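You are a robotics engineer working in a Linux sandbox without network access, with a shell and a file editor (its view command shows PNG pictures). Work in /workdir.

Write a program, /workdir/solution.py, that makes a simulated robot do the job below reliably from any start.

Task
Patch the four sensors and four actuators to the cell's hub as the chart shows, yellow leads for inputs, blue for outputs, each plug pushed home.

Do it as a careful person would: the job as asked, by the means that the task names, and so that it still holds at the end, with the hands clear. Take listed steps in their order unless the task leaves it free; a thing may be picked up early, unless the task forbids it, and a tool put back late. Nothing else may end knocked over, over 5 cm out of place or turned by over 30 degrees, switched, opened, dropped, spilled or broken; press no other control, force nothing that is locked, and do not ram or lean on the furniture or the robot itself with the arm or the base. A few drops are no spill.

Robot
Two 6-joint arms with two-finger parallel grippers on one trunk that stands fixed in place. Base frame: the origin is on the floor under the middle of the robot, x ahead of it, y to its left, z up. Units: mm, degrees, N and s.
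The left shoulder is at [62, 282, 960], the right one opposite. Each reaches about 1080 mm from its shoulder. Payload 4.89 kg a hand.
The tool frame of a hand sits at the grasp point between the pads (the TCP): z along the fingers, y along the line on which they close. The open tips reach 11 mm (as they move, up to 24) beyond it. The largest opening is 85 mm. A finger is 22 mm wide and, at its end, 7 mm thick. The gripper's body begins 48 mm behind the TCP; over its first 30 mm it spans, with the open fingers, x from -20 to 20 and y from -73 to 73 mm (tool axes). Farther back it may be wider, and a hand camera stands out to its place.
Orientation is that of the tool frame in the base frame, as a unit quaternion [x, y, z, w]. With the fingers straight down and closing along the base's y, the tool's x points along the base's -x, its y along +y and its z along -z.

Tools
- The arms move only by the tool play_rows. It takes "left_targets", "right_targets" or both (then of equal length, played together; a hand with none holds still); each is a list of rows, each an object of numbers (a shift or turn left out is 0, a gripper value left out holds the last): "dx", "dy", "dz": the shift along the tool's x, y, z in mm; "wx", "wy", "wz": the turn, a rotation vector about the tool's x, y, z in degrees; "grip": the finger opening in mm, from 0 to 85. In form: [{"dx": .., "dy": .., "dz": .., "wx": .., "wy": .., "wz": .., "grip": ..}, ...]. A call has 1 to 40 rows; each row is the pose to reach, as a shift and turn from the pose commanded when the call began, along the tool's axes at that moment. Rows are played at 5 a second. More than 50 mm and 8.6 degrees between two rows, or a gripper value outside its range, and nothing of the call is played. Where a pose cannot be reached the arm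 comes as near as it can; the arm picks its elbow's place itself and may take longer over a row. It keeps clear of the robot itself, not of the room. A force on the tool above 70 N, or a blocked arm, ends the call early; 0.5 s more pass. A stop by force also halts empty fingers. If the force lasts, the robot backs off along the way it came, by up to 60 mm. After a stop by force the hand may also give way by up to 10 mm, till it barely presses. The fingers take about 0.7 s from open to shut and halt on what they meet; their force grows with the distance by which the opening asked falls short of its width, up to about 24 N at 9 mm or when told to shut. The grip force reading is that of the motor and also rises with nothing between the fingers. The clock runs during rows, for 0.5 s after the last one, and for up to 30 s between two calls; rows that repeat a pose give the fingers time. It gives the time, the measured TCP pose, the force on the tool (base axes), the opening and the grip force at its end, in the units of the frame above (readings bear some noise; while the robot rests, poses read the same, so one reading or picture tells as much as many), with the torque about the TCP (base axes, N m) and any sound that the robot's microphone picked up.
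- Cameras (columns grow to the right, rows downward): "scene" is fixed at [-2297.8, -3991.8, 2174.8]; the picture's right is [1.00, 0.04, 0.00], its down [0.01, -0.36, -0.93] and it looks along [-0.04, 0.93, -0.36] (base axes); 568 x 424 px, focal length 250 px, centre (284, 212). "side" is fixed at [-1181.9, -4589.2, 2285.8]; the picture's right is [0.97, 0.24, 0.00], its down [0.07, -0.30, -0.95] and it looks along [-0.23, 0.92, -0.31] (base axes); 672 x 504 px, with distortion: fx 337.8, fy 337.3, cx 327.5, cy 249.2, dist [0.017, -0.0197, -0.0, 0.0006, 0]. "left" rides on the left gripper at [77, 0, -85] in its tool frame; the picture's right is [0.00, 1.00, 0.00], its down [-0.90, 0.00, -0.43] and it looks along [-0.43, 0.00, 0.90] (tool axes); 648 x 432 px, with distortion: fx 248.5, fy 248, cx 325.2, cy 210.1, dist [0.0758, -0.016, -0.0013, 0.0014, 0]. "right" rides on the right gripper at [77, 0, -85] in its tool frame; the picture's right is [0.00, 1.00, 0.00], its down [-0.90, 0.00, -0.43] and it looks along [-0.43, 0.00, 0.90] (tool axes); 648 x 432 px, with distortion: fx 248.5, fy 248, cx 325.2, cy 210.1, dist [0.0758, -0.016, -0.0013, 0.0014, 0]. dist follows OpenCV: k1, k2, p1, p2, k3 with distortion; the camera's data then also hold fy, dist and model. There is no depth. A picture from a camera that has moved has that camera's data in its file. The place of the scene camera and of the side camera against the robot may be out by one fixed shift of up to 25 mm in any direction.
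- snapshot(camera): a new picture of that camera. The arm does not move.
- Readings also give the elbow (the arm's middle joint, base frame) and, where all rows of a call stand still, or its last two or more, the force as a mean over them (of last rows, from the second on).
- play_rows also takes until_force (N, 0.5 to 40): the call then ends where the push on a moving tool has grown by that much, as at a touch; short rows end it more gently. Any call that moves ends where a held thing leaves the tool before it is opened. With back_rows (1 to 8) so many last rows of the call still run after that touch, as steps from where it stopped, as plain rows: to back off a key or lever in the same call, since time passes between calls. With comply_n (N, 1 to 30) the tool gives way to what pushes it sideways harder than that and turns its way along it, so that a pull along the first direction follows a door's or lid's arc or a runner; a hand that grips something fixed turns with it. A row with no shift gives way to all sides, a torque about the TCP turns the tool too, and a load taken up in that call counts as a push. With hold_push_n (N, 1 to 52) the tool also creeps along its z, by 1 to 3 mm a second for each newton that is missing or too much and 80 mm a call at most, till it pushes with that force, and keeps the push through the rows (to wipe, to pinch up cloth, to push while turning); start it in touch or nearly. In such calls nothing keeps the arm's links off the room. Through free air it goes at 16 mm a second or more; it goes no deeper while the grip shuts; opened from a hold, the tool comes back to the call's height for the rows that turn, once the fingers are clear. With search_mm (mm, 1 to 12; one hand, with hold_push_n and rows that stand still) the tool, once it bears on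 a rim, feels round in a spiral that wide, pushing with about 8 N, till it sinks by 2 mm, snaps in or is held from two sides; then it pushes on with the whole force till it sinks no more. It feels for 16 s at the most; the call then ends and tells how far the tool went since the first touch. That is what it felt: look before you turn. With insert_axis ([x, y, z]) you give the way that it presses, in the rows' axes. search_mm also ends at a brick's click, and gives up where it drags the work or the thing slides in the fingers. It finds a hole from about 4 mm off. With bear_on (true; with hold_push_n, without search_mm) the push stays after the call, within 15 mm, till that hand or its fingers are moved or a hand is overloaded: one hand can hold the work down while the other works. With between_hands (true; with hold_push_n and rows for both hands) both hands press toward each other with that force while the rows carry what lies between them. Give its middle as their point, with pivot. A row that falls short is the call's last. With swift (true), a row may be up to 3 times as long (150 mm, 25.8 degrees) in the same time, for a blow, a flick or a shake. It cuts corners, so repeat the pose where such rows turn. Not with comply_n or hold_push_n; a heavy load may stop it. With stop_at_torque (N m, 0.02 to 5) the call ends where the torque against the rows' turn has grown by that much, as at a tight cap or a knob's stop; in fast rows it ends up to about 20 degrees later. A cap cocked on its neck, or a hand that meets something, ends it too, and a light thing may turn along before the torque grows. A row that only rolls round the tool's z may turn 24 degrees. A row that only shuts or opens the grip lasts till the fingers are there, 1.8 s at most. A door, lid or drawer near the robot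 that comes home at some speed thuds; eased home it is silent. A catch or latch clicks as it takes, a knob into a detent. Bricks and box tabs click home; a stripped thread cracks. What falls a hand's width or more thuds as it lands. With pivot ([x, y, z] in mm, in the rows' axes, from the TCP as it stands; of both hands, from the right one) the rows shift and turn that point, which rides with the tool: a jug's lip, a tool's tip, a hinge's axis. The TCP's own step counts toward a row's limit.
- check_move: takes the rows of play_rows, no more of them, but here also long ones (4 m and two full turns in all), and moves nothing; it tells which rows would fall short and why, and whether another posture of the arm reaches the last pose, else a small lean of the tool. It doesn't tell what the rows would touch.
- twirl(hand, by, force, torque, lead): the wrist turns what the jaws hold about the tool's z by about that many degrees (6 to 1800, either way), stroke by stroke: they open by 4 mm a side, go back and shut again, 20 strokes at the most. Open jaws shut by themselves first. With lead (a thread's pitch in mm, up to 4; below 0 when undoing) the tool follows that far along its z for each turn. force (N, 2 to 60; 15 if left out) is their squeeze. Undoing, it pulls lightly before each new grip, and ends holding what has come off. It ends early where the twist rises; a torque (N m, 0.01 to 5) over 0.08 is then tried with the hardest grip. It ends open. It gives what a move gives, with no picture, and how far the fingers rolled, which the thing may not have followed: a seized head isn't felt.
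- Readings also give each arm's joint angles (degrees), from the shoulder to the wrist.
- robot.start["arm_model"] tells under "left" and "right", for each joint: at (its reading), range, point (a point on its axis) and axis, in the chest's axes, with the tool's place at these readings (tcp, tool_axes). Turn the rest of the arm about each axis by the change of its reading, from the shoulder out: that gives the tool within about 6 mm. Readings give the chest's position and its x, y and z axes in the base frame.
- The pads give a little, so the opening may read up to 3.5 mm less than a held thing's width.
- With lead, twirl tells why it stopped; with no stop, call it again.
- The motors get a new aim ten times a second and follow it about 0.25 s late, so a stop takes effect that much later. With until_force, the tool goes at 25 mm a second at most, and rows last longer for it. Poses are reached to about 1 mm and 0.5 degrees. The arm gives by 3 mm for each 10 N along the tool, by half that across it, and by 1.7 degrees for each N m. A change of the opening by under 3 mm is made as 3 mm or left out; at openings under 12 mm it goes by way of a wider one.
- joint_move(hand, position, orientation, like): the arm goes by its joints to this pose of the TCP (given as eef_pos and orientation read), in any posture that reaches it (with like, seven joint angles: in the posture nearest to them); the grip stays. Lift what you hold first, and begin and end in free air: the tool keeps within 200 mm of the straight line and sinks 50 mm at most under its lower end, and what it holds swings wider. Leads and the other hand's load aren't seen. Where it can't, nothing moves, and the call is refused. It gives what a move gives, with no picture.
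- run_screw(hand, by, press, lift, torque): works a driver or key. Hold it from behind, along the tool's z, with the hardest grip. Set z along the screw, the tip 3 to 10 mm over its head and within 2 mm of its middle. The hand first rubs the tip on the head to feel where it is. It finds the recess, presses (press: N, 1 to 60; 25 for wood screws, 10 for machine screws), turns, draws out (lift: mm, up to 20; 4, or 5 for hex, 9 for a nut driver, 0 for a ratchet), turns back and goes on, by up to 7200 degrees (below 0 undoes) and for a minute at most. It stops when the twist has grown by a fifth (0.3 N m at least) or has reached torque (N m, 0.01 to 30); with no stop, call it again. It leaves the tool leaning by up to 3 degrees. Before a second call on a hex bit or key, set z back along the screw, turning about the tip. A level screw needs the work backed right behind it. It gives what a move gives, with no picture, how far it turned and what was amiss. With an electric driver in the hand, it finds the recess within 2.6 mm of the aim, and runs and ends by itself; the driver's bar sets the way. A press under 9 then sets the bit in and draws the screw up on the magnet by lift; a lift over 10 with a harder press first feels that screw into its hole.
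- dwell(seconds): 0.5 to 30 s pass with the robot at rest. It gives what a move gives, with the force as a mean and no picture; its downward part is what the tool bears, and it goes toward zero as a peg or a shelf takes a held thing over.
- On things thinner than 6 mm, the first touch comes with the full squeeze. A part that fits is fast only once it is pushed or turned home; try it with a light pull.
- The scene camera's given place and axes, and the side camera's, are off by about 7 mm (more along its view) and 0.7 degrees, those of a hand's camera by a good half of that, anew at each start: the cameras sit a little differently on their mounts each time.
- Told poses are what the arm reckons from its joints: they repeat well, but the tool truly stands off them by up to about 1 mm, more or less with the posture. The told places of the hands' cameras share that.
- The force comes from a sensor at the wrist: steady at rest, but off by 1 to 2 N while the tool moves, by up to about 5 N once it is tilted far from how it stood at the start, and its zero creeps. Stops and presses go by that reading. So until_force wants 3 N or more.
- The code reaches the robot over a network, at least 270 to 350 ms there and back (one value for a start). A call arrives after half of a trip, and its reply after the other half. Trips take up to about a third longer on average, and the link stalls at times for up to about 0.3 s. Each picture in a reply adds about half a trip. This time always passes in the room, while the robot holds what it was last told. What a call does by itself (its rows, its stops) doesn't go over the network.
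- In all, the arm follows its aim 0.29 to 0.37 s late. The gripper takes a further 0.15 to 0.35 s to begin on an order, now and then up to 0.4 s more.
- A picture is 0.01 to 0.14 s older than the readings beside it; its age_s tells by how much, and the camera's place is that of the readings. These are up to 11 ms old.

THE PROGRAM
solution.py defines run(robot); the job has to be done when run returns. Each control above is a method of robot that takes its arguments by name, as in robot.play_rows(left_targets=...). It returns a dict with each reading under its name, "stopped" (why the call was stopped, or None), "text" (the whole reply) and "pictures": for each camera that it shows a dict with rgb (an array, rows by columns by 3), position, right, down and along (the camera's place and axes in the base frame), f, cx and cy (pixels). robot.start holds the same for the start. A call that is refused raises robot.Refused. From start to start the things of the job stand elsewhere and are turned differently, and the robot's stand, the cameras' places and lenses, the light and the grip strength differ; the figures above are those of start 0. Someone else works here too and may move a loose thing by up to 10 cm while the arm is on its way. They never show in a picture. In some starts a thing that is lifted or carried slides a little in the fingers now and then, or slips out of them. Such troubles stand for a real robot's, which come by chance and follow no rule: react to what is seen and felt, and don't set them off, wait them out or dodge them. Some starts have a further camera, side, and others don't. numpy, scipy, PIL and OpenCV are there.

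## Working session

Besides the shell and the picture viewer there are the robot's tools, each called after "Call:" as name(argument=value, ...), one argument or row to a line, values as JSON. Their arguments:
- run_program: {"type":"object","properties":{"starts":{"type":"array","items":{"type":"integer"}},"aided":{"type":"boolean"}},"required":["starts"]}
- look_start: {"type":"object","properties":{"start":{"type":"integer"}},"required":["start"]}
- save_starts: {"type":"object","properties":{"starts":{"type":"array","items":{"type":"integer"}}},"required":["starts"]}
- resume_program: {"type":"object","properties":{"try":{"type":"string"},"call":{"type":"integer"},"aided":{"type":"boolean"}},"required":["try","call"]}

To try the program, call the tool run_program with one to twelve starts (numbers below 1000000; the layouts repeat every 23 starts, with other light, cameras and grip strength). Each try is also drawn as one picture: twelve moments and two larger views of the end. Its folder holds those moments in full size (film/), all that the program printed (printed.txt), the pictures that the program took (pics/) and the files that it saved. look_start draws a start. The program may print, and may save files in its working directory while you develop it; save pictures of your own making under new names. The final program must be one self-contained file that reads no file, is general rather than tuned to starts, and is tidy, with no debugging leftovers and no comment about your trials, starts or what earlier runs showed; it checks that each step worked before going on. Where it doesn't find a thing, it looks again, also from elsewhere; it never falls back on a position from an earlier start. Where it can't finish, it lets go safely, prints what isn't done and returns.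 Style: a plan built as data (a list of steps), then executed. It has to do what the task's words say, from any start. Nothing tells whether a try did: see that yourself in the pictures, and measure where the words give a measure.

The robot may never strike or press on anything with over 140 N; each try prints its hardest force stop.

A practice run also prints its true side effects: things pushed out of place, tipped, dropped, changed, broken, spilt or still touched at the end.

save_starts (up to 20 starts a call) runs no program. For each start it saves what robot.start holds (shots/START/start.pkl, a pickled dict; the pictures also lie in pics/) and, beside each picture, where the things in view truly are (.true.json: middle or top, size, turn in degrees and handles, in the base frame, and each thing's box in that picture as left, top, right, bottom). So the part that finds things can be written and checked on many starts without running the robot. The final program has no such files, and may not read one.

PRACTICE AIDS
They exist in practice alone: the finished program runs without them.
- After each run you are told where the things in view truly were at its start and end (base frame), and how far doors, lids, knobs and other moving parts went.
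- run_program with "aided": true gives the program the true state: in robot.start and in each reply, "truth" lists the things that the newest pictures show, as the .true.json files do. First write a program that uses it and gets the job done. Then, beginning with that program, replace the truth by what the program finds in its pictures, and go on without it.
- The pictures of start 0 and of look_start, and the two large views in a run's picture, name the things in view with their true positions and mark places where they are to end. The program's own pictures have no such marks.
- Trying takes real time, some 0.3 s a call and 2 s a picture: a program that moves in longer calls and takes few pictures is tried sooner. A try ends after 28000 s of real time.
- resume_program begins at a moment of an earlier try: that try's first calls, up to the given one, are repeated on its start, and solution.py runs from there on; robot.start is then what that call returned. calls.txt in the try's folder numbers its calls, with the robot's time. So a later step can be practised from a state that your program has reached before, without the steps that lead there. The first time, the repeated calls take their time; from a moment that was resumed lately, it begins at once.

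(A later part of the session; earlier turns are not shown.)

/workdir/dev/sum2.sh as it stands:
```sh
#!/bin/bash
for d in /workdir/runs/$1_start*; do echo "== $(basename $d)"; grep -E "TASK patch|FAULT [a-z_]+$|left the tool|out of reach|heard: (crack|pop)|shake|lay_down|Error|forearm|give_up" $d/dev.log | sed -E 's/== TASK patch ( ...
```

Call:
run_program(
  starts=[124,125,126,127,128,129,130,131,132,133,134,156],
)

```text
start 124: the program ran to its end; ended at 1095 s after 541 calls; force stops 0; side effects: none; picture: runs/023_start124/film.png
truly, at the start (base frame, mm): yellow lead middle [798.0, 231.0, 743.0]; yellow plug middle [642.0, 244.0, 746.0], turned -94.0 degrees; yellow plug middle [954.0, 221.0, 746.0], turned -94.0 degrees; yellow lead middle [825.0, 272.0, 743.0]; yellow plug middle [669.0, 282.0, 746.0], turned -93.0 degrees; yellow plug middle [982.0, 264.0, 746.0], turned -93.0 degrees; yellow lead middle [781.0, 290.0, 746.0]; yellow plug middle [626.0, 310.0, 746.0], turned 86.0 degrees; yellow plug middle [931.0, 246.0, 746.0], turned 69.0 degrees; yellow lead middle [874.0, 346.0, 743.0]; yellow plug middle [721.0, 382.0, 746.0], turned -102.0 degrees; yellow plug middle [1024.0, 301.0, 746.0], turned -112.0 degrees; blue lead middle [822.0, -218.0, 743.0]; blue plug middle [665.0, -222.0, 746.0], turned -89.0 degrees; blue plug middle [978.0, -214.0, 746.0], turned -87.0 degrees; blue lead middle [810.0, -257.0, 745.0]
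truly, at the end (base frame, mm): yellow lead middle [882.0, 86.0, 824.0]; yellow plug middle [794.0, 114.0, 791.0], turned 163.0 degrees; yellow plug middle [906.0, 29.0, 791.0], turned 145.0 degrees; yellow lead middle [802.0, 93.0, 839.0]; yellow plug middle [729.0, 114.0, 791.0], turned 174.0 degrees; yellow plug middle [802.0, 30.0, 791.0], turned 150.0 degrees; yellow lead middle [919.0, 63.0, 856.0]; yellow plug middle [924.0, 114.0, 791.0], turned -52.0 degrees; yellow plug middle [854.0, 30.0, 791.0], turned -7.0 degrees; yellow lead middle [826.0, 61.0, 860.0]; yellow plug middle [859.0, 113.0, 791.0], turned 161.0 degrees; yellow plug middle [750.0, 30.0, 791.0], turned 145.0 degrees; blue lead middle [821.0, -69.0, 815.0]; blue plug middle [729.0, -94.0, 791.0], turned 9.0 degrees; blue plug middle [854.0, -10.0, 791.0], turned 24.0 degrees; blue lead middle [922.0, -61.0, 838.0]
truly, parts that move: brown spares box lid flap turns from 90 (shut) to 0 (open) degrees: 0 at the start, 0 to 0 on the way, 0 at the end; brown spares box lid turns from 90 (shut) to 0 (open) degrees: 0 at the start, 0 to 0 on the way, 0 at the end; brown spares box right lid wing turns from 90 (shut) to 0 (open) degrees: 0 at the start, 0 to 0 on the way, 0 at the end; brown spares box left lid wing turns from 90 (shut) to 0 (open) degrees: 0 at the start, 0 to 0 on the way, 0 at the end; brown spares box right back ear turns from 90 (shut) to 0 (open) degrees: 0 at the start, 0 to 0 on the way, 0 at the end; brown spares box back wall turns from 90 (shut) to 0 (open) degrees: -0 at the start, -0 to -0 on the way, -0 at the end; brown spares box left back ear turns from 90 (shut) to 0 (open) degrees: 0 at the start, 0 to 0 on the way, 0 at the end
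All eight leads are patched.
seated 16 t 1094.5 troubles 1

start 125: the program ran to its end; ended at 965 s after 481 calls; force stops 0; side effects: none; picture: runs/023_start125/film.png
truly, at the start (base frame, mm): yellow lead middle [874.0, 189.0, 743.0]; yellow plug middle [717.0, 189.0, 746.0], turned -90.0 degrees; yellow plug middle [1030.0, 191.0, 746.0], turned -90.0 degrees; yellow lead middle [784.0, 216.0, 743.0]; yellow plug middle [627.0, 226.0, 746.0], turned -93.0 degrees; yellow plug middle [940.0, 209.0, 746.0], turned -93.0 degrees; yellow lead middle [849.0, 260.0, 743.0]; yellow plug middle [693.0, 275.0, 746.0], turned -95.0 degrees; yellow plug middle [1005.0, 247.0, 746.0], turned -95.0 degrees; yellow lead middle [818.0, 319.0, 743.0]; yellow plug middle [664.0, 348.0, 746.0], turned -100.0 degrees; yellow plug middle [972.0, 293.0, 746.0], turned -100.0 degrees; blue lead middle [812.0, -257.0, 743.0]; blue plug middle [655.0, -246.0, 746.0], turned -94.0 degrees; blue plug middle [968.0, -270.0, 746.0], turned -94.0 degrees; blue lead middle [884.0, -320.0, 744.0]
truly, at the end (base frame, mm): yellow lead middle [916.0, 13.0, 860.0]; yellow plug middle [923.0, 64.0, 791.0], turned 158.0 degrees; yellow plug middle [854.0, -20.0, 791.0], turned 143.0 degrees; yellow lead middle [877.0, 36.0, 808.0]; yellow plug middle [794.0, 64.0, 791.0], turned 170.0 degrees; yellow plug middle [906.0, -20.0, 791.0], turned 153.0 degrees; yellow lead middle [804.0, 43.0, 833.0]; yellow plug middle [729.0, 64.0, 791.0], turned 173.0 degrees; yellow plug middle [802.0, -20.0, 791.0], turned 154.0 degrees; yellow lead middle [826.0, 12.0, 860.0]; yellow plug middle [858.0, 64.0, 791.0], turned 159.0 degrees; yellow plug middle [750.0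, -20.0, 791.0], turned 148.0 degrees; blue lead middle [803.0, -107.0, 862.0]; blue plug middle [793.0, -145.0, 791.0], turned 12.0 degrees; blue plug middle [750.0, -60.0, 791.0], turned 25.0 degrees; blue lead middle [815.0, -115.0, 811.0]
truly, parts that move: brown spares box lid flap turns from 90 (shut) to 0 (open) degrees: 0 at the start, 0 to 0 on the way, 0 at the end; brown spares box right lid wing turns from 90 (shut) to 0 (open) degrees: 0 at the start, 0 to 0 on the way, 0 at the end; brown spares box lid turns from 90 (shut) to 0 (open) degrees: 0 at the start, 0 to 0 on the way, 0 at the end; brown spares box left lid wing turns from 90 (shut) to 0 (open) degrees: 0 at the start, 0 to 0 on the way, 0 at the end; brown spares box right back ear turns from 90 (shut) to 0 (open) degrees: 0 at the start, 0 to 0 on the way, 0 at the end; brown spares box back wall turns from 90 (shut) to 0 (open) degrees: -0 at the start, -0 to -0 on the way, -0 at the end; brown spares box left back ear turns from 90 (shut) to 0 (open) degrees: 0 at the start, 0 to 0 on the way, 0 at the end
All eight leads are patched.
seated 16 t 965.0 troubles 0

start 126: the program ran to its end; ended at 1753 s after 958 calls; force stops 0; side effects: none; picture: runs/023_start126/film.png
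truly, at the start (base frame, mm): yellow lead middle [910.0, 279.0, 746.0]; yellow plug middle [754.0, 273.0, 746.0], turned -90.0 degrees; yellow plug middle [1066.0, 295.0, 746.0], turned -87.0 degrees; yellow lead middle [880.0, 284.0, 743.0]; yellow plug middle [727.0, 315.0, 746.0], turned -99.0 degrees; yellow plug middle [1034.0, 256.0, 746.0], turned -97.0 degrees; yellow lead middle [824.0, 353.0, 743.0]; yellow plug middle [668.0, 364.0, 746.0], turned -94.0 degrees; yellow plug middle [981.0, 343.0, 746.0], turned -94.0 degrees; yellow lead middle [842.0, 451.0, 743.0]; yellow plug middle [688.0, 478.0, 746.0], turned -99.0 degrees; yellow plug middle [997.0, 426.0, 746.0], turned -99.0 degrees; blue lead middle [809.0, -174.0, 743.0]; blue plug middle [652.0, -171.0, 746.0], turned -91.0 degrees; blue plug middle [965.0, -179.0, 746.0], turned -92.0 degrees; blue lead middle [878.0, -233.0, 743.0]
truly, at the end (base frame, mm): yellow lead middle [894.0, 266.0, 746.0]; yellow plug middle [738.0, 259.0, 747.0], turned 91.0 degrees; yellow plug middle [1051.0, 278.0, 747.0], turned 99.0 degrees; yellow lead middle [801.0, 146.0, 841.0]; yellow plug middle [729.0, 164.0, 791.0], turned -166.0 degrees; yellow plug middle [802.0, 80.0, 791.0], turned 138.0 degrees; yellow lead middle [881.0, 143.0, 822.0]; yellow plug middle [794.0, 164.0, 791.0], turned 174.0 degrees; yellow plug middle [906.0, 80.0, 791.0], turned 151.0 degrees; yellow lead middle [918.0, 115.0, 859.0]; yellow plug middle [924.0, 163.0, 791.0], turned 159.0 degrees; yellow plug middle [854.0, 80.0, 791.0], turned 150.0 degrees; blue lead middle [821.0, -20.0, 827.0]; blue plug middle [728.0, -44.0, 791.0], turned 8.0 degrees; blue plug middle [854.0, 40.0, 791.0], turned 26.0 degrees; blue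 lead middle [803.0, 0.0, 859.0]
truly, parts that move: brown spares box lid flap turns from 90 (shut) to 0 (open) degrees: 0 at the start, 0 to 0 on the way, 0 at the end; brown spares box lid turns from 90 (shut) to 0 (open) degrees: 0 at the start, 0 to 0 on the way, 0 at the end; brown spares box right lid wing turns from 90 (shut) to 0 (open) degrees: 0 at the start, 0 to 0 on the way, 0 at the end; brown spares box left lid wing turns from 90 (shut) to 0 (open) degrees: 0 at the start, 0 to 0 on the way, 0 at the end; brown spares box back wall turns from 90 (shut) to 0 (open) degrees: -0 at the start, -0 to -0 on the way, -0 at the end; brown spares box right back ear turns from 90 (shut) to 0 (open) degrees: 0 at the start, 0 to 0 on the way, 0 at the end; brown spares box left back ear turns from 90 (shut) to 0 (open) degrees: 0 at the start, 0 to 0 on the way, 0 at the end
Not done: no plug is home in PROXIMITY, IN 4.
seated 14 t 1753.1 troubles 12

start 127: the program ran to its end; ended at 1107 s after 530 calls; force stops 0; side effects: none; picture: runs/023_start127/film.png
truly, at the start (base frame, mm): yellow lead middle [785.0, 134.0, 743.0]; yellow plug middle [629.0, 125.0, 746.0], turned -86.0 degrees; yellow plug middle [941.0, 145.0, 746.0], turned -86.0 degrees; yellow lead middle [798.0, 176.0, 743.0]; yellow plug middle [641.0, 170.0, 746.0], turned -87.0 degrees; yellow plug middle [954.0, 184.0, 746.0], turned -87.0 degrees; yellow lead middle [875.0, 206.0, 743.0]; yellow plug middle [719.0, 200.0, 746.0], turned -87.0 degrees; yellow plug middle [1032.0, 215.0, 746.0], turned -87.0 degrees; yellow lead middle [805.0, 269.0, 743.0]; yellow plug middle [648.0, 266.0, 746.0], turned -89.0 degrees; yellow plug middle [962.0, 273.0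, 746.0], turned -89.0 degrees; blue lead middle [789.0, -300.0, 743.0]; blue plug middle [634.0, -277.0, 746.0], turned -99.0 degrees; blue plug middle [945.0, -321.0, 746.0], turned -97.0 degrees; blue lead middle [810.0, -360.0, 744.0]
truly, at the end (base frame, mm): yellow lead middle [800.0, -13.0, 842.0]; yellow plug middle [729.0, 14.0, 791.0], turned 162.0 degrees; yellow plug middle [802.0, -70.0, 791.0], turned 147.0 degrees; yellow lead middle [827.0, -33.0, 862.0]; yellow plug middle [859.0, 13.0, 792.0], turned 171.0 degrees; yellow plug middle [750.0, -71.0, 791.0], turned 153.0 degrees; yellow lead middle [917.0, -30.0, 863.0]; yellow plug middle [924.0, 14.0, 791.0], turned 165.0 degrees; yellow plug middle [854.0, -70.0, 791.0], turned 153.0 degrees; yellow lead middle [882.0, -14.0, 824.0]; yellow plug middle [794.0, 13.0, 791.0], turned 161.0 degrees; yellow plug middle [906.0, -70.0, 791.0], turned 149.0 degrees; blue lead middle [819.0, -168.0, 811.0]; blue plug middle [728.0, -194.0, 791.0], turned -16.0 degrees; blue plug middle [854.0, -110.0, 791.0], turned 46.0 degrees; blue lead middle [923.0, -161.0, 839.0]
truly, parts that move: brown spares box lid flap turns from 90 (shut) to 0 (open) degrees: 0 at the start, 0 to 0 on the way, 0 at the end; brown spares box right lid wing turns from 90 (shut) to 0 (open) degrees: 0 at the start, 0 to 0 on the way, 0 at the end; brown spares box lid turns from 90 (shut) to 0 (open) degrees: 0 at the start, 0 to 0 on the way, 0 at the end; brown spares box left lid wing turns from 90 (shut) to 0 (open) degrees: 0 at the start, 0 to 0 on the way, 0 at the end; brown spares box right back ear turns from 90 (shut) to 0 (open) degrees: 0 at the start, 0 to 0 on the way, 0 at the end; brown spares box back wall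 turns from 90 (shut) to 0 (open) degrees: -0 at the start, -0 to -0 on the way, -0 at the end; brown spares box left back ear turns from 90 (shut) to 0 (open) degrees: 0 at the start, 0 to 0 on the way, 0 at the end
All eight leads are patched.
seated 16 t 1106.4 troubles 0

start 128: the program ran to its end; ended at 1008 s after 487 calls; force stops 0; side effects: none; picture: runs/023_start128/film.png
truly, at the start (base frame, mm): yellow lead middle [897.0, 259.0, 746.0]; yellow plug middle [756.0, 322.0, 750.0], turned -118.0 degrees; yellow plug middle [1050.0, 246.0, 746.0], turned -83.0 degrees; yellow lead middle [779.0, 389.0, 746.0]; yellow plug middle [733.0, 245.0, 746.0], turned -38.0 degrees; yellow plug middle [760.0, 540.0, 749.0], turned 18.0 degrees; yellow lead middle [802.0, 315.0, 743.0]; yellow plug middle [646.0, 324.0, 746.0], turned -93.0 degrees; yellow plug middle [959.0, 303.0, 746.0], turned -94.0 degrees; yellow lead middle [781.0, 395.0, 743.0]; yellow plug middle [624.0, 392.0, 746.0], turned -89.0 degrees; yellow plug middle [938.0, 400.0, 746.0], turned -89.0 degrees; blue lead middle [782.0, -199.0, 743.0]; blue plug middle [625.0, -199.0, 746.0], turned -90.0 degrees; blue plug middle [939.0, -201.0, 746.0], turned -90.0 degrees; blue lead middle [785.0, -258.0, 743.0]
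truly, at the end (base frame, mm): yellow lead middle [806.0, 83.0, 833.0]; yellow plug middle [729.0, 114.0, 791.0], turned -118.0 degrees; yellow plug middle [801.0, 29.0, 791.0], turned 63.0 degrees; yellow lead middle [824.0, 63.0, 861.0]; yellow plug middle [859.0, 114.0, 791.0], turned 45.0 degrees; yellow plug middle [750.0, 30.0, 791.0], turned -95.0 degrees; yellow lead middle [918.0, 73.0, 862.0]; yellow plug middle [924.0, 113.0, 791.0], turned 179.0 degrees; yellow plug middle [854.0, 30.0, 791.0], turned 147.0 degrees; yellow lead middle [881.0, 87.0, 815.0]; yellow plug middle [793.0, 114.0, 791.0], turned 164.0 degrees; yellow plug middle [906.0, 30.0, 791.0], turned 148.0 degrees; blue lead middle [922.0, -60.0, 811.0]; blue plug middle [859.0, -94.0, 791.0], turned 7.0 degrees; blue plug middle [906.0, -10.0, 791.0], turned 26.0 degrees; blue lead middle [819.0, -70.0, 834.0]
truly, parts that move: brown spares box lid turns from 90 (shut) to 0 (open) degrees: -0 at the start, -0 to -0 on the way, 0 at the end; brown spares box lid flap turns from 90 (shut) to 0 (open) degrees: -0 at the start, -0 to -0 on the way, -0 at the end; brown spares box right lid wing turns from 90 (shut) to 0 (open) degrees: 0 at the start, 0 to 0 on the way, 0 at the end; brown spares box left lid wing turns from 90 (shut) to 0 (open) degrees: 0 at the start, 0 to 0 on the way, 0 at the end; brown spares box back wall turns from 90 (shut) to 0 (open) degrees: 0 at the start, 0 to 0 on the way, -0 at the end; brown spares box left back ear turns from 90 (shut) to 0 (open) degrees: 0 at the start, 0 to 0 on the way, 0 at the end; brown spares box right back ear turns from 90 (shut) to 0 (open) degrees: 0 at the start, 0 to 0 on the way, 0 at the end
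All eight leads are patched.
seated 16 t 1007.8 troubles 0

start 129: the program ran to its end; ended at 974 s after 486 calls; force stops 0; side effects: none; picture: runs/023_start129/film.png
truly, at the start (base frame, mm): yellow lead middle [795.0, 182.0, 743.0]; yellow plug middle [639.0, 170.0, 746.0], turned -85.0 degrees; yellow plug middle [951.0, 196.0, 746.0], turned -85.0 degrees; yellow lead middle [805.0, 223.0, 743.0]; yellow plug middle [649.0, 212.0, 746.0], turned -85.0 degrees; yellow plug middle [961.0, 237.0, 746.0], turned -85.0 degrees; yellow lead middle [810.0, 268.0, 743.0]; yellow plug middle [653.0, 269.0, 746.0], turned -90.0 degrees; yellow plug middle [967.0, 269.0, 746.0], turned -90.0 degrees; yellow lead middle [783.0, 356.0, 743.0]; yellow plug middle [629.0, 384.0, 746.0], turned -100.0 degrees; yellow plug middle [938.0, 330.0, 746.0], turned -100.0 degrees; blue lead middle [825.0, -260.0, 743.0]; blue plug middle [668.0, -252.0, 746.0], turned -93.0 degrees; blue plug middle [981.0, -271.0, 746.0], turned -93.0 degrees; blue lead middle [886.0, -310.0, 743.0]
truly, at the end (base frame, mm): yellow lead middle [826.0, 12.0, 860.0]; yellow plug middle [858.0, 64.0, 791.0], turned 164.0 degrees; yellow plug middle [750.0, -20.0, 791.0], turned 150.0 degrees; yellow lead middle [803.0, 42.0, 837.0]; yellow plug middle [729.0, 63.0, 791.0], turned 166.0 degrees; yellow plug middle [802.0, -20.0, 791.0], turned 152.0 degrees; yellow lead middle [917.0, 23.0, 863.0]; yellow plug middle [924.0, 64.0, 791.0], turned 176.0 degrees; yellow plug middle [854.0, -20.0, 791.0], turned 150.0 degrees; yellow lead middle [881.0, 37.0, 823.0]; yellow plug middle [793.0, 64.0, 791.0], turned 164.0 degrees; yellow plug middle [906.0, -20.0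, 791.0], turned 146.0 degrees; blue lead middle [821.0, -120.0, 818.0]; blue plug middle [729.0, -144.0, 791.0], turned 8.0 degrees; blue plug middle [854.0, -60.0, 791.0], turned 29.0 degrees; blue lead middle [922.0, -111.0, 838.0]
truly, parts that move: brown spares box lid flap turns from 90 (shut) to 0 (open) degrees: 0 at the start, 0 to 0 on the way, 0 at the end; brown spares box right lid wing turns from 90 (shut) to 0 (open) degrees: 0 at the start, 0 to 0 on the way, 0 at the end; brown spares box lid turns from 90 (shut) to 0 (open) degrees: 0 at the start, 0 to 0 on the way, 0 at the end; brown spares box left lid wing turns from 90 (shut) to 0 (open) degrees: 0 at the start, 0 to 0 on the way, 0 at the end; brown spares box right back ear turns from 90 (shut) to 0 (open) degrees: 0 at the start, 0 to 0 on the way, 0 at the end; brown spares box back wall turns from 90 (shut) to 0 (open) degrees: -0 at the start, -0 to -0 on the way, -0 at the end; brown spares box left back ear turns from 90 (shut) to 0 (open) degrees: 0 at the start, 0 to 0 on the way, 0 at the end
All eight leads are patched.
seated 16 t 973.7 troubles 0

start 130: the program ran to its end; ended at 952 s after 475 calls; force stops 0; side effects: none; picture: runs/023_start130/film.png
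truly, at the start (base frame, mm): yellow lead middle [828.0, 241.0, 743.0]; yellow plug middle [671.0, 236.0, 746.0], turned -88.0 degrees; yellow plug middle [984.0, 247.0, 746.0], turned -88.0 degrees; yellow lead middle [804.0, 277.0, 743.0]; yellow plug middle [647.0, 274.0, 746.0], turned -89.0 degrees; yellow plug middle [961.0, 281.0, 746.0], turned -89.0 degrees; yellow lead middle [837.0, 313.0, 743.0]; yellow plug middle [680.0, 316.0, 746.0], turned -91.0 degrees; yellow plug middle [994.0, 312.0, 746.0], turned -91.0 degrees; yellow lead middle [850.0, 345.0, 743.0]; yellow plug middle [693.0, 348.0, 746.0], turned -90.0 degrees; yellow plug middle [1007.0, 345.0, 746.0], turned -91.0 degrees; blue lead middle [801.0, -211.0, 743.0]; blue plug middle [645.0, -197.0, 746.0], turned -95.0 degrees; blue plug middle [957.0, -227.0, 746.0], turned -96.0 degrees; blue lead middle [810.0, -259.0, 743.0]
truly, at the end (base frame, mm): yellow lead middle [826.0, 61.0, 860.0]; yellow plug middle [859.0, 114.0, 791.0], turned 171.0 degrees; yellow plug middle [750.0, 30.0, 791.0], turned 138.0 degrees; yellow lead middle [805.0, 91.0, 833.0]; yellow plug middle [729.0, 114.0, 791.0], turned 173.0 degrees; yellow plug middle [802.0, 30.0, 791.0], turned 153.0 degrees; yellow lead middle [916.0, 72.0, 864.0]; yellow plug middle [924.0, 114.0, 791.0], turned 174.0 degrees; yellow plug middle [854.0, 29.0, 791.0], turned 151.0 degrees; yellow lead middle [883.0, 86.0, 817.0]; yellow plug middle [794.0, 114.0, 791.0], turned 160.0 degrees; yellow plug middle [906.0, 30.0, 791.0], turned 147.0 degrees; blue lead middle [883.0, -48.0, 862.0]; blue plug middle [924.0, -94.0, 791.0], turned 9.0 degrees; blue plug middle [802.0, -10.0, 791.0], turned 25.0 degrees; blue lead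 middle [922.0, -61.0, 839.0]
truly, parts that move: brown spares box lid flap turns from 90 (shut) to 0 (open) degrees: 0 at the start, 0 to 0 on the way, 0 at the end; brown spares box lid turns from 90 (shut) to 0 (open) degrees: 0 at the start, 0 to 0 on the way, 0 at the end; brown spares box right lid wing turns from 90 (shut) to 0 (open) degrees: 0 at the start, 0 to 0 on the way, 0 at the end; brown spares box left lid wing turns from 90 (shut) to 0 (open) degrees: 0 at the start, 0 to 0 on the way, 0 at the end; brown spares box back wall turns from 90 (shut) to 0 (open) degrees: -0 at the start, -0 to -0 on the way, -0 at the end; brown spares box right back ear turns from 90 (shut) to 0 (open) degrees: 0 at the start, 0 to 0 on the way, 0 at the end; brown spares box left back ear turns from 90 (shut) to 0 (open) degrees: 0 at the start, 0 to 0 on the way, 0 at the end
All eight leads are patched.
seated 16 t 951.9 troubles 0

start 131: the program ran to its end; ended at 1001 s after 479 calls; force stops 0; side effects: none; picture: runs/023_start131/film.png
truly, at the start (base frame, mm): yellow lead middle [811.0, 291.0, 743.0]; yellow plug middle [654.0, 289.0, 746.0], turned -89.0 degrees; yellow plug middle [968.0, 295.0, 746.0], turned -89.0 degrees; yellow lead middle [790.0, 330.0, 743.0]; yellow plug middle [633.0, 325.0, 746.0], turned -88.0 degrees; yellow plug middle [946.0, 337.0, 746.0], turned -88.0 degrees; yellow lead middle [824.0, 369.0, 743.0]; yellow plug middle [667.0, 366.0, 746.0], turned -88.0 degrees; yellow plug middle [980.0, 374.0, 746.0], turned -89.0 degrees; yellow lead middle [897.0, 424.0, 743.0]; yellow plug middle [744.0, 456.0, 746.0], turned -101.0 degrees; yellow plug middle [1051.0, 395.0, 746.0], turned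 -101.0 degrees; blue lead middle [878.0, -168.0, 743.0]; blue plug middle [722.0, -154.0, 746.0], turned -95.0 degrees; blue plug middle [1034.0, -184.0, 746.0], turned -95.0 degrees; blue lead middle [809.0, -213.0, 743.0]
truly, at the end (base frame, mm): yellow lead middle [917.0, 114.0, 859.0]; yellow plug middle [923.0, 163.0, 791.0], turned 161.0 degrees; yellow plug middle [854.0, 80.0, 791.0], turned 149.0 degrees; yellow lead middle [878.0, 136.0, 810.0]; yellow plug middle [794.0, 163.0, 791.0], turned 167.0 degrees; yellow plug middle [906.0, 79.0, 791.0], turned 152.0 degrees; yellow lead middle [805.0, 142.0, 828.0]; yellow plug middle [729.0, 164.0, 791.0], turned 172.0 degrees; yellow plug middle [802.0, 80.0, 791.0], turned 154.0 degrees; yellow lead middle [824.0, 112.0, 861.0]; yellow plug middle [858.0, 164.0, 791.0], turned 164.0 degrees; yellow plug middle [750.0, 80.0, 791.0], turned 144.0 degrees; blue lead middle [809.0, -12.0, 857.0]; blue plug middle [794.0, -44.0, 791.0], turned 58.0 degrees; blue plug middle [750.0, 40.0, 791.0], turned 29.0 degrees; blue lead middle [819.0, -20.0, 832.0]
truly, parts that move: brown spares box lid flap turns from 90 (shut) to 0 (open) degrees: 0 at the start, 0 to 0 on the way, 0 at the end; brown spares box lid turns from 90 (shut) to 0 (open) degrees: 0 at the start, 0 to 0 on the way, 0 at the end; brown spares box right lid wing turns from 90 (shut) to 0 (open) degrees: 0 at the start, 0 to 0 on the way, 0 at the end; brown spares box left lid wing turns from 90 (shut) to 0 (open) degrees: 0 at the start, 0 to 0 on the way, 0 at the end; brown spares box back wall turns from 90 (shut) to 0 (open) degrees: -0 at the start, -0 to -0 on the way, -0 at the end; brown spares box right back ear turns from 90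 (shut) to 0 (open) degrees: 0 at the start, 0 to 0 on the way, 0 at the end; brown spares box left back ear turns from 90 (shut) to 0 (open) degrees: 0 at the start, 0 to 0 on the way, 0 at the end
All eight leads are patched.
seated 16 t 1000.7 troubles 0

start 132: the program ran to its end; ended at 1007 s after 475 calls; force stops 0; side effects: none; picture: runs/023_start132/film.png
truly, at the start (base frame, mm): yellow lead middle [823.0, 320.0, 743.0]; yellow plug middle [666.0, 322.0, 746.0], turned -91.0 degrees; yellow plug middle [980.0, 319.0, 746.0], turned -91.0 degrees; yellow lead middle [813.0, 368.0, 743.0]; yellow plug middle [657.0, 380.0, 746.0], turned -94.0 degrees; yellow plug middle [969.0, 359.0, 746.0], turned -94.0 degrees; yellow lead middle [885.0, 435.0, 744.0]; yellow plug middle [739.0, 493.0, 747.0], turned -111.0 degrees; yellow plug middle [1032.0, 381.0, 746.0], turned -110.0 degrees; yellow lead middle [798.0, 458.0, 743.0]; yellow plug middle [643.0, 436.0, 746.0], turned -85.0 degrees; yellow plug middle [952.0, 487.0, 746.0], turned -82.0 degrees; blue lead middle [829.0, -117.0, 743.0]; blue plug middle [672.0, -116.0, 746.0], turned -91.0 degrees; blue plug middle [986.0, -121.0, 746.0], turned -91.0 degrees; blue lead middle [797.0, -160.0, 743.0]
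truly, at the end (base frame, mm): yellow lead middle [882.0, 186.0, 815.0]; yellow plug middle [793.0, 213.0, 791.0], turned 163.0 degrees; yellow plug middle [906.0, 130.0, 791.0], turned 147.0 degrees; yellow lead middle [915.0, 173.0, 864.0]; yellow plug middle [923.0, 213.0, 791.0], turned 173.0 degrees; yellow plug middle [854.0, 130.0, 791.0], turned 150.0 degrees; yellow lead middle [827.0, 162.0, 859.0]; yellow plug middle [859.0, 214.0, 791.0], turned -60.0 degrees; yellow plug middle [750.0, 130.0, 791.0], turned 7.0 degrees; yellow lead middle [801.0, 187.0, 837.0]; yellow plug middle [729.0, 214.0, 791.0], turned 163.0 degrees; yellow plug middle [802.0, 130.0, 791.0], turned 149.0 degrees; blue lead middle [882.0, 50.0, 862.0]; blue plug middle [924.0, 6.0, 791.0], turned 8.0 degrees; blue plug middle [802.0, 90.0, 791.0], turned 27.0 degrees; blue lead middle [921.0, 38.0, 839.0]
truly, parts that move: brown spares box lid flap turns from 90 (shut) to 0 (open) degrees: 0 at the start, 0 to 0 on the way, 0 at the end; brown spares box lid turns from 90 (shut) to 0 (open) degrees: 0 at the start, 0 to 0 on the way, 0 at the end; brown spares box right lid wing turns from 90 (shut) to 0 (open) degrees: 0 at the start, 0 to 0 on the way, 0 at the end; brown spares box left lid wing turns from 90 (shut) to 0 (open) degrees: 0 at the start, 0 to 0 on the way, 0 at the end; brown spares box right back ear turns from 90 (shut) to 0 (open) degrees: 0 at the start, 0 to 0 on the way, 0 at the end; brown spares box back wall turns from 90 (shut) to 0 (open) degrees: -0 at the start, -0 to -0 on the way, -0 at the end; brown spares box left back ear turns from 90 (shut) to 0 (open) degrees: 0 at the start, 0 to 0 on the way, 0 at the end
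All eight leads are patched.
seated 16 t 1006.6 troubles 0

start 133: the program ran to its end; ended at 1006 s after 489 calls; force stops 0; side effects: none; picture: runs/023_start133/film.png
truly, at the start (base frame, mm): yellow lead middle [789.0, 146.0, 744.0]; yellow plug middle [633.0, 147.0, 746.0], turned -91.0 degrees; yellow plug middle [946.0, 147.0, 747.0], turned -92.0 degrees; yellow lead middle [858.0, 145.0, 743.0]; yellow plug middle [705.0, 177.0, 746.0], turned -99.0 degrees; yellow plug middle [1011.0, 114.0, 746.0], turned -100.0 degrees; yellow lead middle [794.0, 214.0, 743.0]; yellow plug middle [637.0, 203.0, 746.0], turned -86.0 degrees; yellow plug middle [950.0, 227.0, 746.0], turned -86.0 degrees; yellow lead middle [912.0, 266.0, 743.0]; yellow plug middle [758.0, 293.0, 746.0], turned -100.0 degrees; yellow plug middle [1067.0, 241.0, 746.0], turned -100.0 degrees; blue lead middle [817.0, -303.0, 743.0]; blue plug middle [660.0, -308.0, 746.0], turned -89.0 degrees; blue plug middle [974.0, -300.0, 746.0], turned -89.0 degrees; blue lead middle [796.0, -359.0, 743.0]
truly, at the end (base frame, mm): yellow lead middle [882.0, -14.0, 815.0]; yellow plug middle [793.0, 14.0, 791.0], turned 160.0 degrees; yellow plug middle [906.0, -70.0, 791.0], turned 151.0 degrees; yellow lead middle [826.0, -31.0, 862.0]; yellow plug middle [858.0, 13.0, 791.0], turned 175.0 degrees; yellow plug middle [750.0, -70.0, 791.0], turned 153.0 degrees; yellow lead middle [914.0, -25.0, 864.0]; yellow plug middle [923.0, 14.0, 791.0], turned 174.0 degrees; yellow plug middle [853.0, -70.0, 791.0], turned 151.0 degrees; yellow lead middle [801.0, -13.0, 837.0]; yellow plug middle [729.0, 14.0, 791.0], turned 163.0 degrees; yellow plug middle [802.0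, -70.0, 791.0], turned 148.0 degrees; blue lead middle [804.0, -156.0, 862.0]; blue plug middle [794.0, -194.0, 791.0], turned 6.0 degrees; blue plug middle [750.0, -110.0, 791.0], turned 26.0 degrees; blue lead middle [819.0, -169.0, 830.0]
truly, parts that move: brown spares box lid flap turns from 90 (shut) to 0 (open) degrees: 0 at the start, 0 to 0 on the way, 0 at the end; brown spares box lid turns from 90 (shut) to 0 (open) degrees: 0 at the start, 0 to 0 on the way, 0 at the end; brown spares box right lid wing turns from 90 (shut) to 0 (open) degrees: 0 at the start, 0 to 0 on the way, 0 at the end; brown spares box left lid wing turns from 90 (shut) to 0 (open) degrees: 0 at the start, 0 to 0 on the way, 0 at the end; brown spares box back wall turns from 90 (shut) to 0 (open) degrees: -0 at the start, -0 to -0 on the way, -0 at the end; brown spares box right back ear turns from 90 (shut) to 0 (open) degrees: 0 at the start, 0 to 0 on the way, 0 at the end; brown spares box left back ear turns from 90 (shut) to 0 (open) degrees: 0 at the start, 0 to 0 on the way, 0 at the end
All eight leads are patched.
seated 16 t 1006.1 troubles 0

start 134: the program ran to its end; ended at 961 s after 475 calls; force stops 0; side effects: none; picture: runs/023_start134/film.png
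truly, at the start (base frame, mm): yellow lead middle [809.0, 218.0, 743.0]; yellow plug middle [652.0, 218.0, 746.0], turned -90.0 degrees; yellow lead middle [783.0, 255.0, 743.0]; yellow plug middle [626.0, 252.0, 746.0], turned -89.0 degrees; yellow plug middle [940.0, 259.0, 746.0], turned -89.0 degrees; yellow lead middle [896.0, 306.0, 744.0]; yellow plug middle [745.0, 268.0, 746.0], turned -70.0 degrees; yellow plug middle [1052.0, 325.0, 746.0], turned -88.0 degrees; yellow lead middle [779.0, 324.0, 743.0]; yellow plug middle [622.0, 315.0, 746.0], turned -85.0 degrees; yellow plug middle [936.0, 333.0, 746.0], turned -87.0 degrees; blue lead middle [784.0, -193.0, 743.0]; blue plug middle [628.0, -186.0, 746.0], turned -93.0 degrees; blue plug middle [941.0, -202.0, 746.0], turned -93.0 degrees; blue lead middle [829.0, -257.0, 743.0]; blue plug middle [672.0, -257.0, 746.0], turned -90.0 degrees
truly, at the end (base frame, mm): yellow lead middle [882.0, 87.0, 817.0]; yellow plug middle [794.0, 114.0, 791.0], turned 166.0 degrees; yellow plug middle [906.0, 30.0, 791.0], turned 148.0 degrees; yellow lead middle [916.0, 73.0, 864.0]; yellow plug middle [923.0, 114.0, 791.0], turned 173.0 degrees; yellow plug middle [854.0, 30.0, 791.0], turned 153.0 degrees; yellow lead middle [827.0, 67.0, 863.0]; yellow plug middle [859.0, 114.0, 791.0], turned 148.0 degrees; yellow plug middle [750.0, 30.0, 791.0], turned 175.0 degrees; yellow lead middle [801.0, 87.0, 836.0]; yellow plug middle [728.0, 114.0, 791.0], turned 163.0 degrees; yellow plug middle [802.0, 30.0, 791.0], turned 147.0 degrees; blue lead middle [923.0, -60.0, 810.0]; blue plug middle [859.0, -94.0, 791.0], turned 6.0 degrees; blue plug middle [906.0, -10.0, 791.0], turned 26.0 degrees; blue lead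 middle [802.0, -52.0, 858.0]
truly, parts that move: brown spares box lid flap turns from 90 (shut) to 0 (open) degrees: 0 at the start, 0 to 0 on the way, 0 at the end; brown spares box lid turns from 90 (shut) to 0 (open) degrees: 0 at the start, 0 to 0 on the way, 0 at the end; brown spares box right lid wing turns from 90 (shut) to 0 (open) degrees: 0 at the start, 0 to 0 on the way, 0 at the end; brown spares box left lid wing turns from 90 (shut) to 0 (open) degrees: 0 at the start, 0 to 0 on the way, 0 at the end; brown spares box back wall turns from 90 (shut) to 0 (open) degrees: -0 at the start, -0 to -0 on the way, -0 at the end; brown spares box right back ear turns from 90 (shut) to 0 (open) degrees: 0 at the start, 0 to 0 on the way, 0 at the end; brown spares box left back ear turns from 90 (shut) to 0 (open) degrees: 0 at the start, 0 to 0 on the way, 0 at the end
All eight leads are patched.
seated 16 t 961.0 troubles 0

start 156: the program ran to its end; ended at 1000 s after 487 calls; force stops 0; side effects: none; picture: runs/023_start156/film.png
truly, at the start (base frame, mm): yellow lead middle [789.0, 146.0, 744.0]; yellow plug middle [633.0, 147.0, 746.0], turned -91.0 degrees; yellow plug middle [946.0, 147.0, 747.0], turned -92.0 degrees; yellow lead middle [858.0, 145.0, 743.0]; yellow plug middle [705.0, 177.0, 746.0], turned -99.0 degrees; yellow plug middle [1011.0, 114.0, 746.0], turned -100.0 degrees; yellow lead middle [794.0, 214.0, 743.0]; yellow plug middle [637.0, 203.0, 746.0], turned -86.0 degrees; yellow plug middle [950.0, 227.0, 746.0], turned -86.0 degrees; yellow lead middle [912.0, 266.0, 743.0]; yellow plug middle [758.0, 293.0, 746.0], turned -100.0 degrees; yellow plug middle [1067.0, 241.0, 746.0], turned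 -100.0 degrees; blue lead middle [817.0, -303.0, 743.0]; blue plug middle [660.0, -308.0, 746.0], turned -89.0 degrees; blue plug middle [974.0, -300.0, 746.0], turned -89.0 degrees; blue lead middle [796.0, -359.0, 743.0]
truly, at the end (base frame, mm): yellow lead middle [882.0, -13.0, 817.0]; yellow plug middle [794.0, 14.0, 791.0], turned 165.0 degrees; yellow plug middle [906.0, -70.0, 791.0], turned 150.0 degrees; yellow lead middle [827.0, -32.0, 863.0]; yellow plug middle [859.0, 14.0, 791.0], turned 172.0 degrees; yellow plug middle [750.0, -70.0, 791.0], turned 151.0 degrees; yellow lead middle [918.0, -30.0, 863.0]; yellow plug middle [924.0, 13.0, 791.0], turned 167.0 degrees; yellow plug middle [854.0, -70.0, 791.0], turned 154.0 degrees; yellow lead middle [801.0, -13.0, 837.0]; yellow plug middle [729.0, 14.0, 791.0], turned 160.0 degrees; yellow plug middle [802.0, -70.0, 791.0], turned 149.0 degrees; blue lead middle [802.0, -157.0, 863.0]; blue plug middle [793.0, -194.0, 791.0], turned 7.0 degrees; blue plug middle [750.0, -110.0, 791.0], turned 25.0 degrees; blue lead middle [819.0, -170.0, 835.0]
truly, parts that move: brown spares box lid turns from 90 (shut) to 0 (open) degrees: 0 at the start, 0 to 0 on the way, 0 at the end; brown spares box lid flap turns from 90 (shut) to 0 (open) degrees: 0 at the start, 0 to 0 on the way, 0 at the end; brown spares box right lid wing turns from 90 (shut) to 0 (open) degrees: 0 at the start, 0 to 0 on the way, 0 at the end; brown spares box left lid wing turns from 90 (shut) to 0 (open) degrees: 0 at the start, 0 to 0 on the way, 0 at the end; brown spares box back wall turns from 90 (shut) to 0 (open) degrees: -0 at the start, -0 to -0 on the way, -0 at the end; brown spares box right back ear turns from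 90 (shut) to 0 (open) degrees: 0 at the start, 0 to 0 on the way, 0 at the end; brown spares box left back ear turns from 90 (shut) to 0 (open) degrees: 0 at the start, 0 to 0 on the way, 0 at the end
All eight leads are patched.
seated 16 t 1000.0 troubles 0
```

```bash
cd /workdir/dev; grep -E "== TASK .* False" ../runs/023*/dev.log | sed -E 's/.*023_//; s/== TASK patch //; s/False [^:]*: //' | cut -c1-190; grep -nE "find_lead|find_plugs|take|TROUBLE" ../runs/023_start126/dev.log | sed -n 1,400p | awk -F'[][ ]' '$2>330' | head -40 | cut -c1-260
```

```text
start124/dev.log:[206 410] LIGHT BARRIER to IN 2 the plug didn't go home in LIGHT BARRIER
start126/dev.log:[408 813] PROXIMITY to IN 4 no loose yellow lead is in sight and in reach
start126/dev.log:[458 894] PROXIMITY to IN 4 no loose yellow lead is in sight and in reach
start126/dev.log:[508 975] PROXIMITY to IN 4 no loose yellow lead is in sight and in reach
start126/dev.log:[523 1003] PROXIMITY to IN 4 the plug no longer lies where it was seen
start126/dev.log:[572 1084] PROXIMITY to IN 4 no loose yellow lead is in sight and in reach
start126/dev.log:[591 1120] PROXIMITY to IN 4 the fingers didn't get the lead
start126/dev.log:[640 1200] PROXIMITY to IN 4 no loose yellow lead is in sight and in reach
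start126/dev.log:[690 1285] PROXIMITY to IN 4 no loose yellow lead is in sight and in reach
start126/dev.log:[740 1366] PROXIMITY to IN 4 no loose yellow lead is in sight and in reach
start126/dev.log:[790 1447] PROXIMITY to IN 4 no loose yellow lead is in sight and in reach
start126/dev.log:[840 1531] PROXIMITY to IN 4 no loose yellow lead is in sight and in reach
start126/dev.log:[890 1608] PROXIMITY to IN 4 no loose yellow lead is in sight and in reach
205:[332 673]    find_plugs (P[ 710.6 -220.4  848.1][   1.   -6. -100.]m0.14)
234:[359 731] find_lead (yellow)
235:[363 736]    find_plugs (P[743.1 258.3 747.7][-100.   -2.    2.]m0.11,P[1045.1  276.7  746.5][99. 12. -4.]m0.12,P[791.8 165.9 791.3][-22.  42. -88.]m0.20,P[728.2 165.6 791.2][ -7.  51. -86.]m0.21,P[727.8 168.9 802.1][ 10. -99.  11.]m0.28,P[801.2  81.7 789.
236:[367 743]    find_plugs (P[743.3 258.4 747.4][-99.   0.  11.]m0.09,P[1045.3  276.4  745.7][99. 12. -3.]m0.12,P[793.9 163.9 789.1][ 10.  61. -79.]m0.24,P[850.5  99.6 812.4][-10. -82.  56.]m0.28,P[901.9  89.6 798.3][-24.  72. -65.]m0.29,P[792.4 152.5 784.2][
237:[371 750]    find_plugs (P[743.3 258.4 747.7][-100.   -1.   -0.]m0.10)
238:[375 758]    find_plugs (P[742.8 258.4 746.4][-100.   -2.    3.]m0.11,P[1045.4  276.9  745.6][ 98.  17. -10.]m0.12,P[902.6  79.5 790. ][-32.   6. -95.]m0.18,P[799.9  80.2 792.7][-34.  16. -93.]m0.19,P[791.5 162.5 793.3][-38.  -9. -92.]m0.21,P[915.7 162.8 7
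239:[379 765]    find_plugs (P[743.9 258.3 746.2][-100.   -2.   -2.]m0.14,P[728.6 164.3 787.4][-49.  27. -83.]m0.17,P[793.  163.1 788.3][-47.  25. -85.]m0.30)
240:[383 772]    find_plugs (P[1044.3  276.6  747.1][99. 13. -0.]m0.12,P[923.6 162.  784.2][ -5.  63. -77.]m0.36)
241:[388 782]    find_plugs ()
242:[392 788]    find_plugs ()
243:[396 793]    find_plugs ()
244:[400 801]    find_plugs (P[852.6  78.  790.4][-38. -18. -91.]m0.18,P[800.9  77.8 790.8][-36. -21. -91.]m0.19,P[792.1 159.4 792.5][-27. -40. -88.]m0.21,P[728.9 160.9 790.3][-12. -53. -84.]m0.22,P[909.6  81.1 783.1][-49. -29. -82.]m0.26,P[728.3 157.1 802.2][
245:[404 807]    find_plugs ()
246:[408 813]    find_plugs ()
247:[408 813] TROUBLE find_lead no loose yellow lead is in sight and in reach
249:[408 813] find_lead (yellow)
250:[413 822]    find_plugs (P[742.9 258.4 747.8][-100.   -2.    1.]m0.11,P[1044.9  276.7  746.2][99. 12. -3.]m0.12,P[792.  165.5 790.5][-22.  42. -88.]m0.20,P[728.  164.9 789.9][ -9.  52. -85.]m0.21,P[727.1 170.6 805.5][ 14. -99.   1.]m0.26,P[801.4  80.2 787.
251:[417 828]    find_plugs (P[743.2 258.2 746.7][-99.   1.  10.]m0.10,P[1046.   276.1  744.6][99. 13. -2.]m0.13,P[794.  163.8 788.8][  8.  59. -80.]m0.24,P[802.8  83.8 791.7][  3.  40. -92.]m0.24,P[850.6  98.4 811.6][ -9. -86.  50.]m0.28,P[792.4 152.5 786.1][
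252:[421 835]    find_plugs (P[743.2 258.2 747.3][-100.    0.    2.]m0.10)
253:[425 842]    find_plugs (P[742.7 258.8 745.4][-100.   -3.    6.]m0.11,P[1046.9  277.5  744.4][ 98.  16. -10.]m0.12,P[903.4  79.4 788.8][-28.   6. -96.]m0.16,P[799.8  80.1 792.6][-33.   8. -94.]m0.18,P[791.7 163.2 791.2][-34.  -1. -94.]m0.21,P[918.  162.  7
254:[429 850]    find_plugs (P[744.1 258.2 747.2][-100.   -2.   -7.]m0.14,P[727.1 165.2 791.2][-48.  28. -83.]m0.18,P[791.8 163.9 790.9][-46.  19. -86.]m0.31,P[797.4 159.8 782.2][-46.  10. -88.]m0.33)
255:[433 856]    find_plugs (P[1044.2  276.7  747.2][99. 12. -4.]m0.11)
256:[438 866]    find_plugs ()
257:[442 871]    find_plugs ()
258:[446 876]    find_plugs ()
259:[450 882]    find_plugs (P[852.9  78.2 789.6][-35. -17. -92.]m0.18,P[800.8  77.8 791.1][-35. -19. -92.]m0.19,P[792.4 160.2 791.5][-25. -38. -89.]m0.21,P[728.8 160.6 791. ][-12. -52. -85.]m0.22,P[746.9 263.3 739.7][-100.    0.   -1.]m0.24,P[910.5  81.8 780.
260:[454 889]    find_plugs ()
261:[458 894]    find_plugs ()
262:[458 894] TROUBLE find_lead no loose yellow lead is in sight and in reach
264:[458 894] find_lead (yellow)
265:[463 903]    find_plugs (P[743.1 258.2 747.4][-100.   -2.    2.]m0.11,P[1045.4  276.4  745.5][99. 12. -4.]m0.13,P[791.7 166.  791.7][-22.  41. -89.]m0.20,P[728.2 165.3 790.7][ -8.  52. -85.]m0.21,P[727.6 169.4 803.3][ 10. -99.   9.]m0.27,P[801.   82.1 789.
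266:[467 911]    find_plugs (P[743.5 258.8 749.2][-99.   2.  11.]m0.10,P[1044.2  276.5  746.6][99. 13. -0.]m0.13,P[794.1 165.1 791.1][ 11.  57. -81.]m0.23,P[903.8  83.8 792.5][-12.  42. -90.]m0.25,P[791.9 150.5 783.9][-10. -99.   8.]m0.27,P[919.9 164.6 802.2][
267:[471 918]    find_plugs (P[743.2 258.7 748. ][-100.    1.    3.]m0.10)
268:[475 925]    find_plugs (P[743.  258.8 745.5][-100.   -1.    2.]m0.11,P[1046.9  277.6  744.2][ 98.  16. -10.]m0.12,P[903.2  79.4 788.6][-33.   8. -94.]m0.17,P[799.9  80.4 792.2][-32.  15. -94.]m0.19,P[919.1 162.1 798.6][ 77. -32.  55.]m0.29,P[850.2  80.5 7
269:[479 931]    find_plugs (P[743.7 258.1 747. ][-100.   -2.    0.]m0.14,P[727.6 165.6 785.2][-84.  34. -43.]m0.21,P[793.8 162.6 787.1][-46.  28. -84.]m0.28)
270:[483 938]    find_plugs (P[1045.2  276.3  746.1][99. 12. -3.]m0.12,P[923.7 161.9 784. ][ -9.  64. -77.]m0.36)
271:[488 948]    find_plugs ()
272:[492 952]    find_plugs ()
273:[496 957]    find_plugs ()
274:[500 963]    find_plugs (P[853.   77.9 789.5][-37. -17. -91.]m0.17,P[800.7  77.4 791.7][-36. -19. -91.]m0.19,P[793.6 161.2 788.9][-29. -44. -85.]m0.21,P[729.  160.4 791.1][-11. -54. -83.]m0.22,P[910.   81.  782.9][-51. -32. -80.]m0.25,P[752.7 257.4 745.3][
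```

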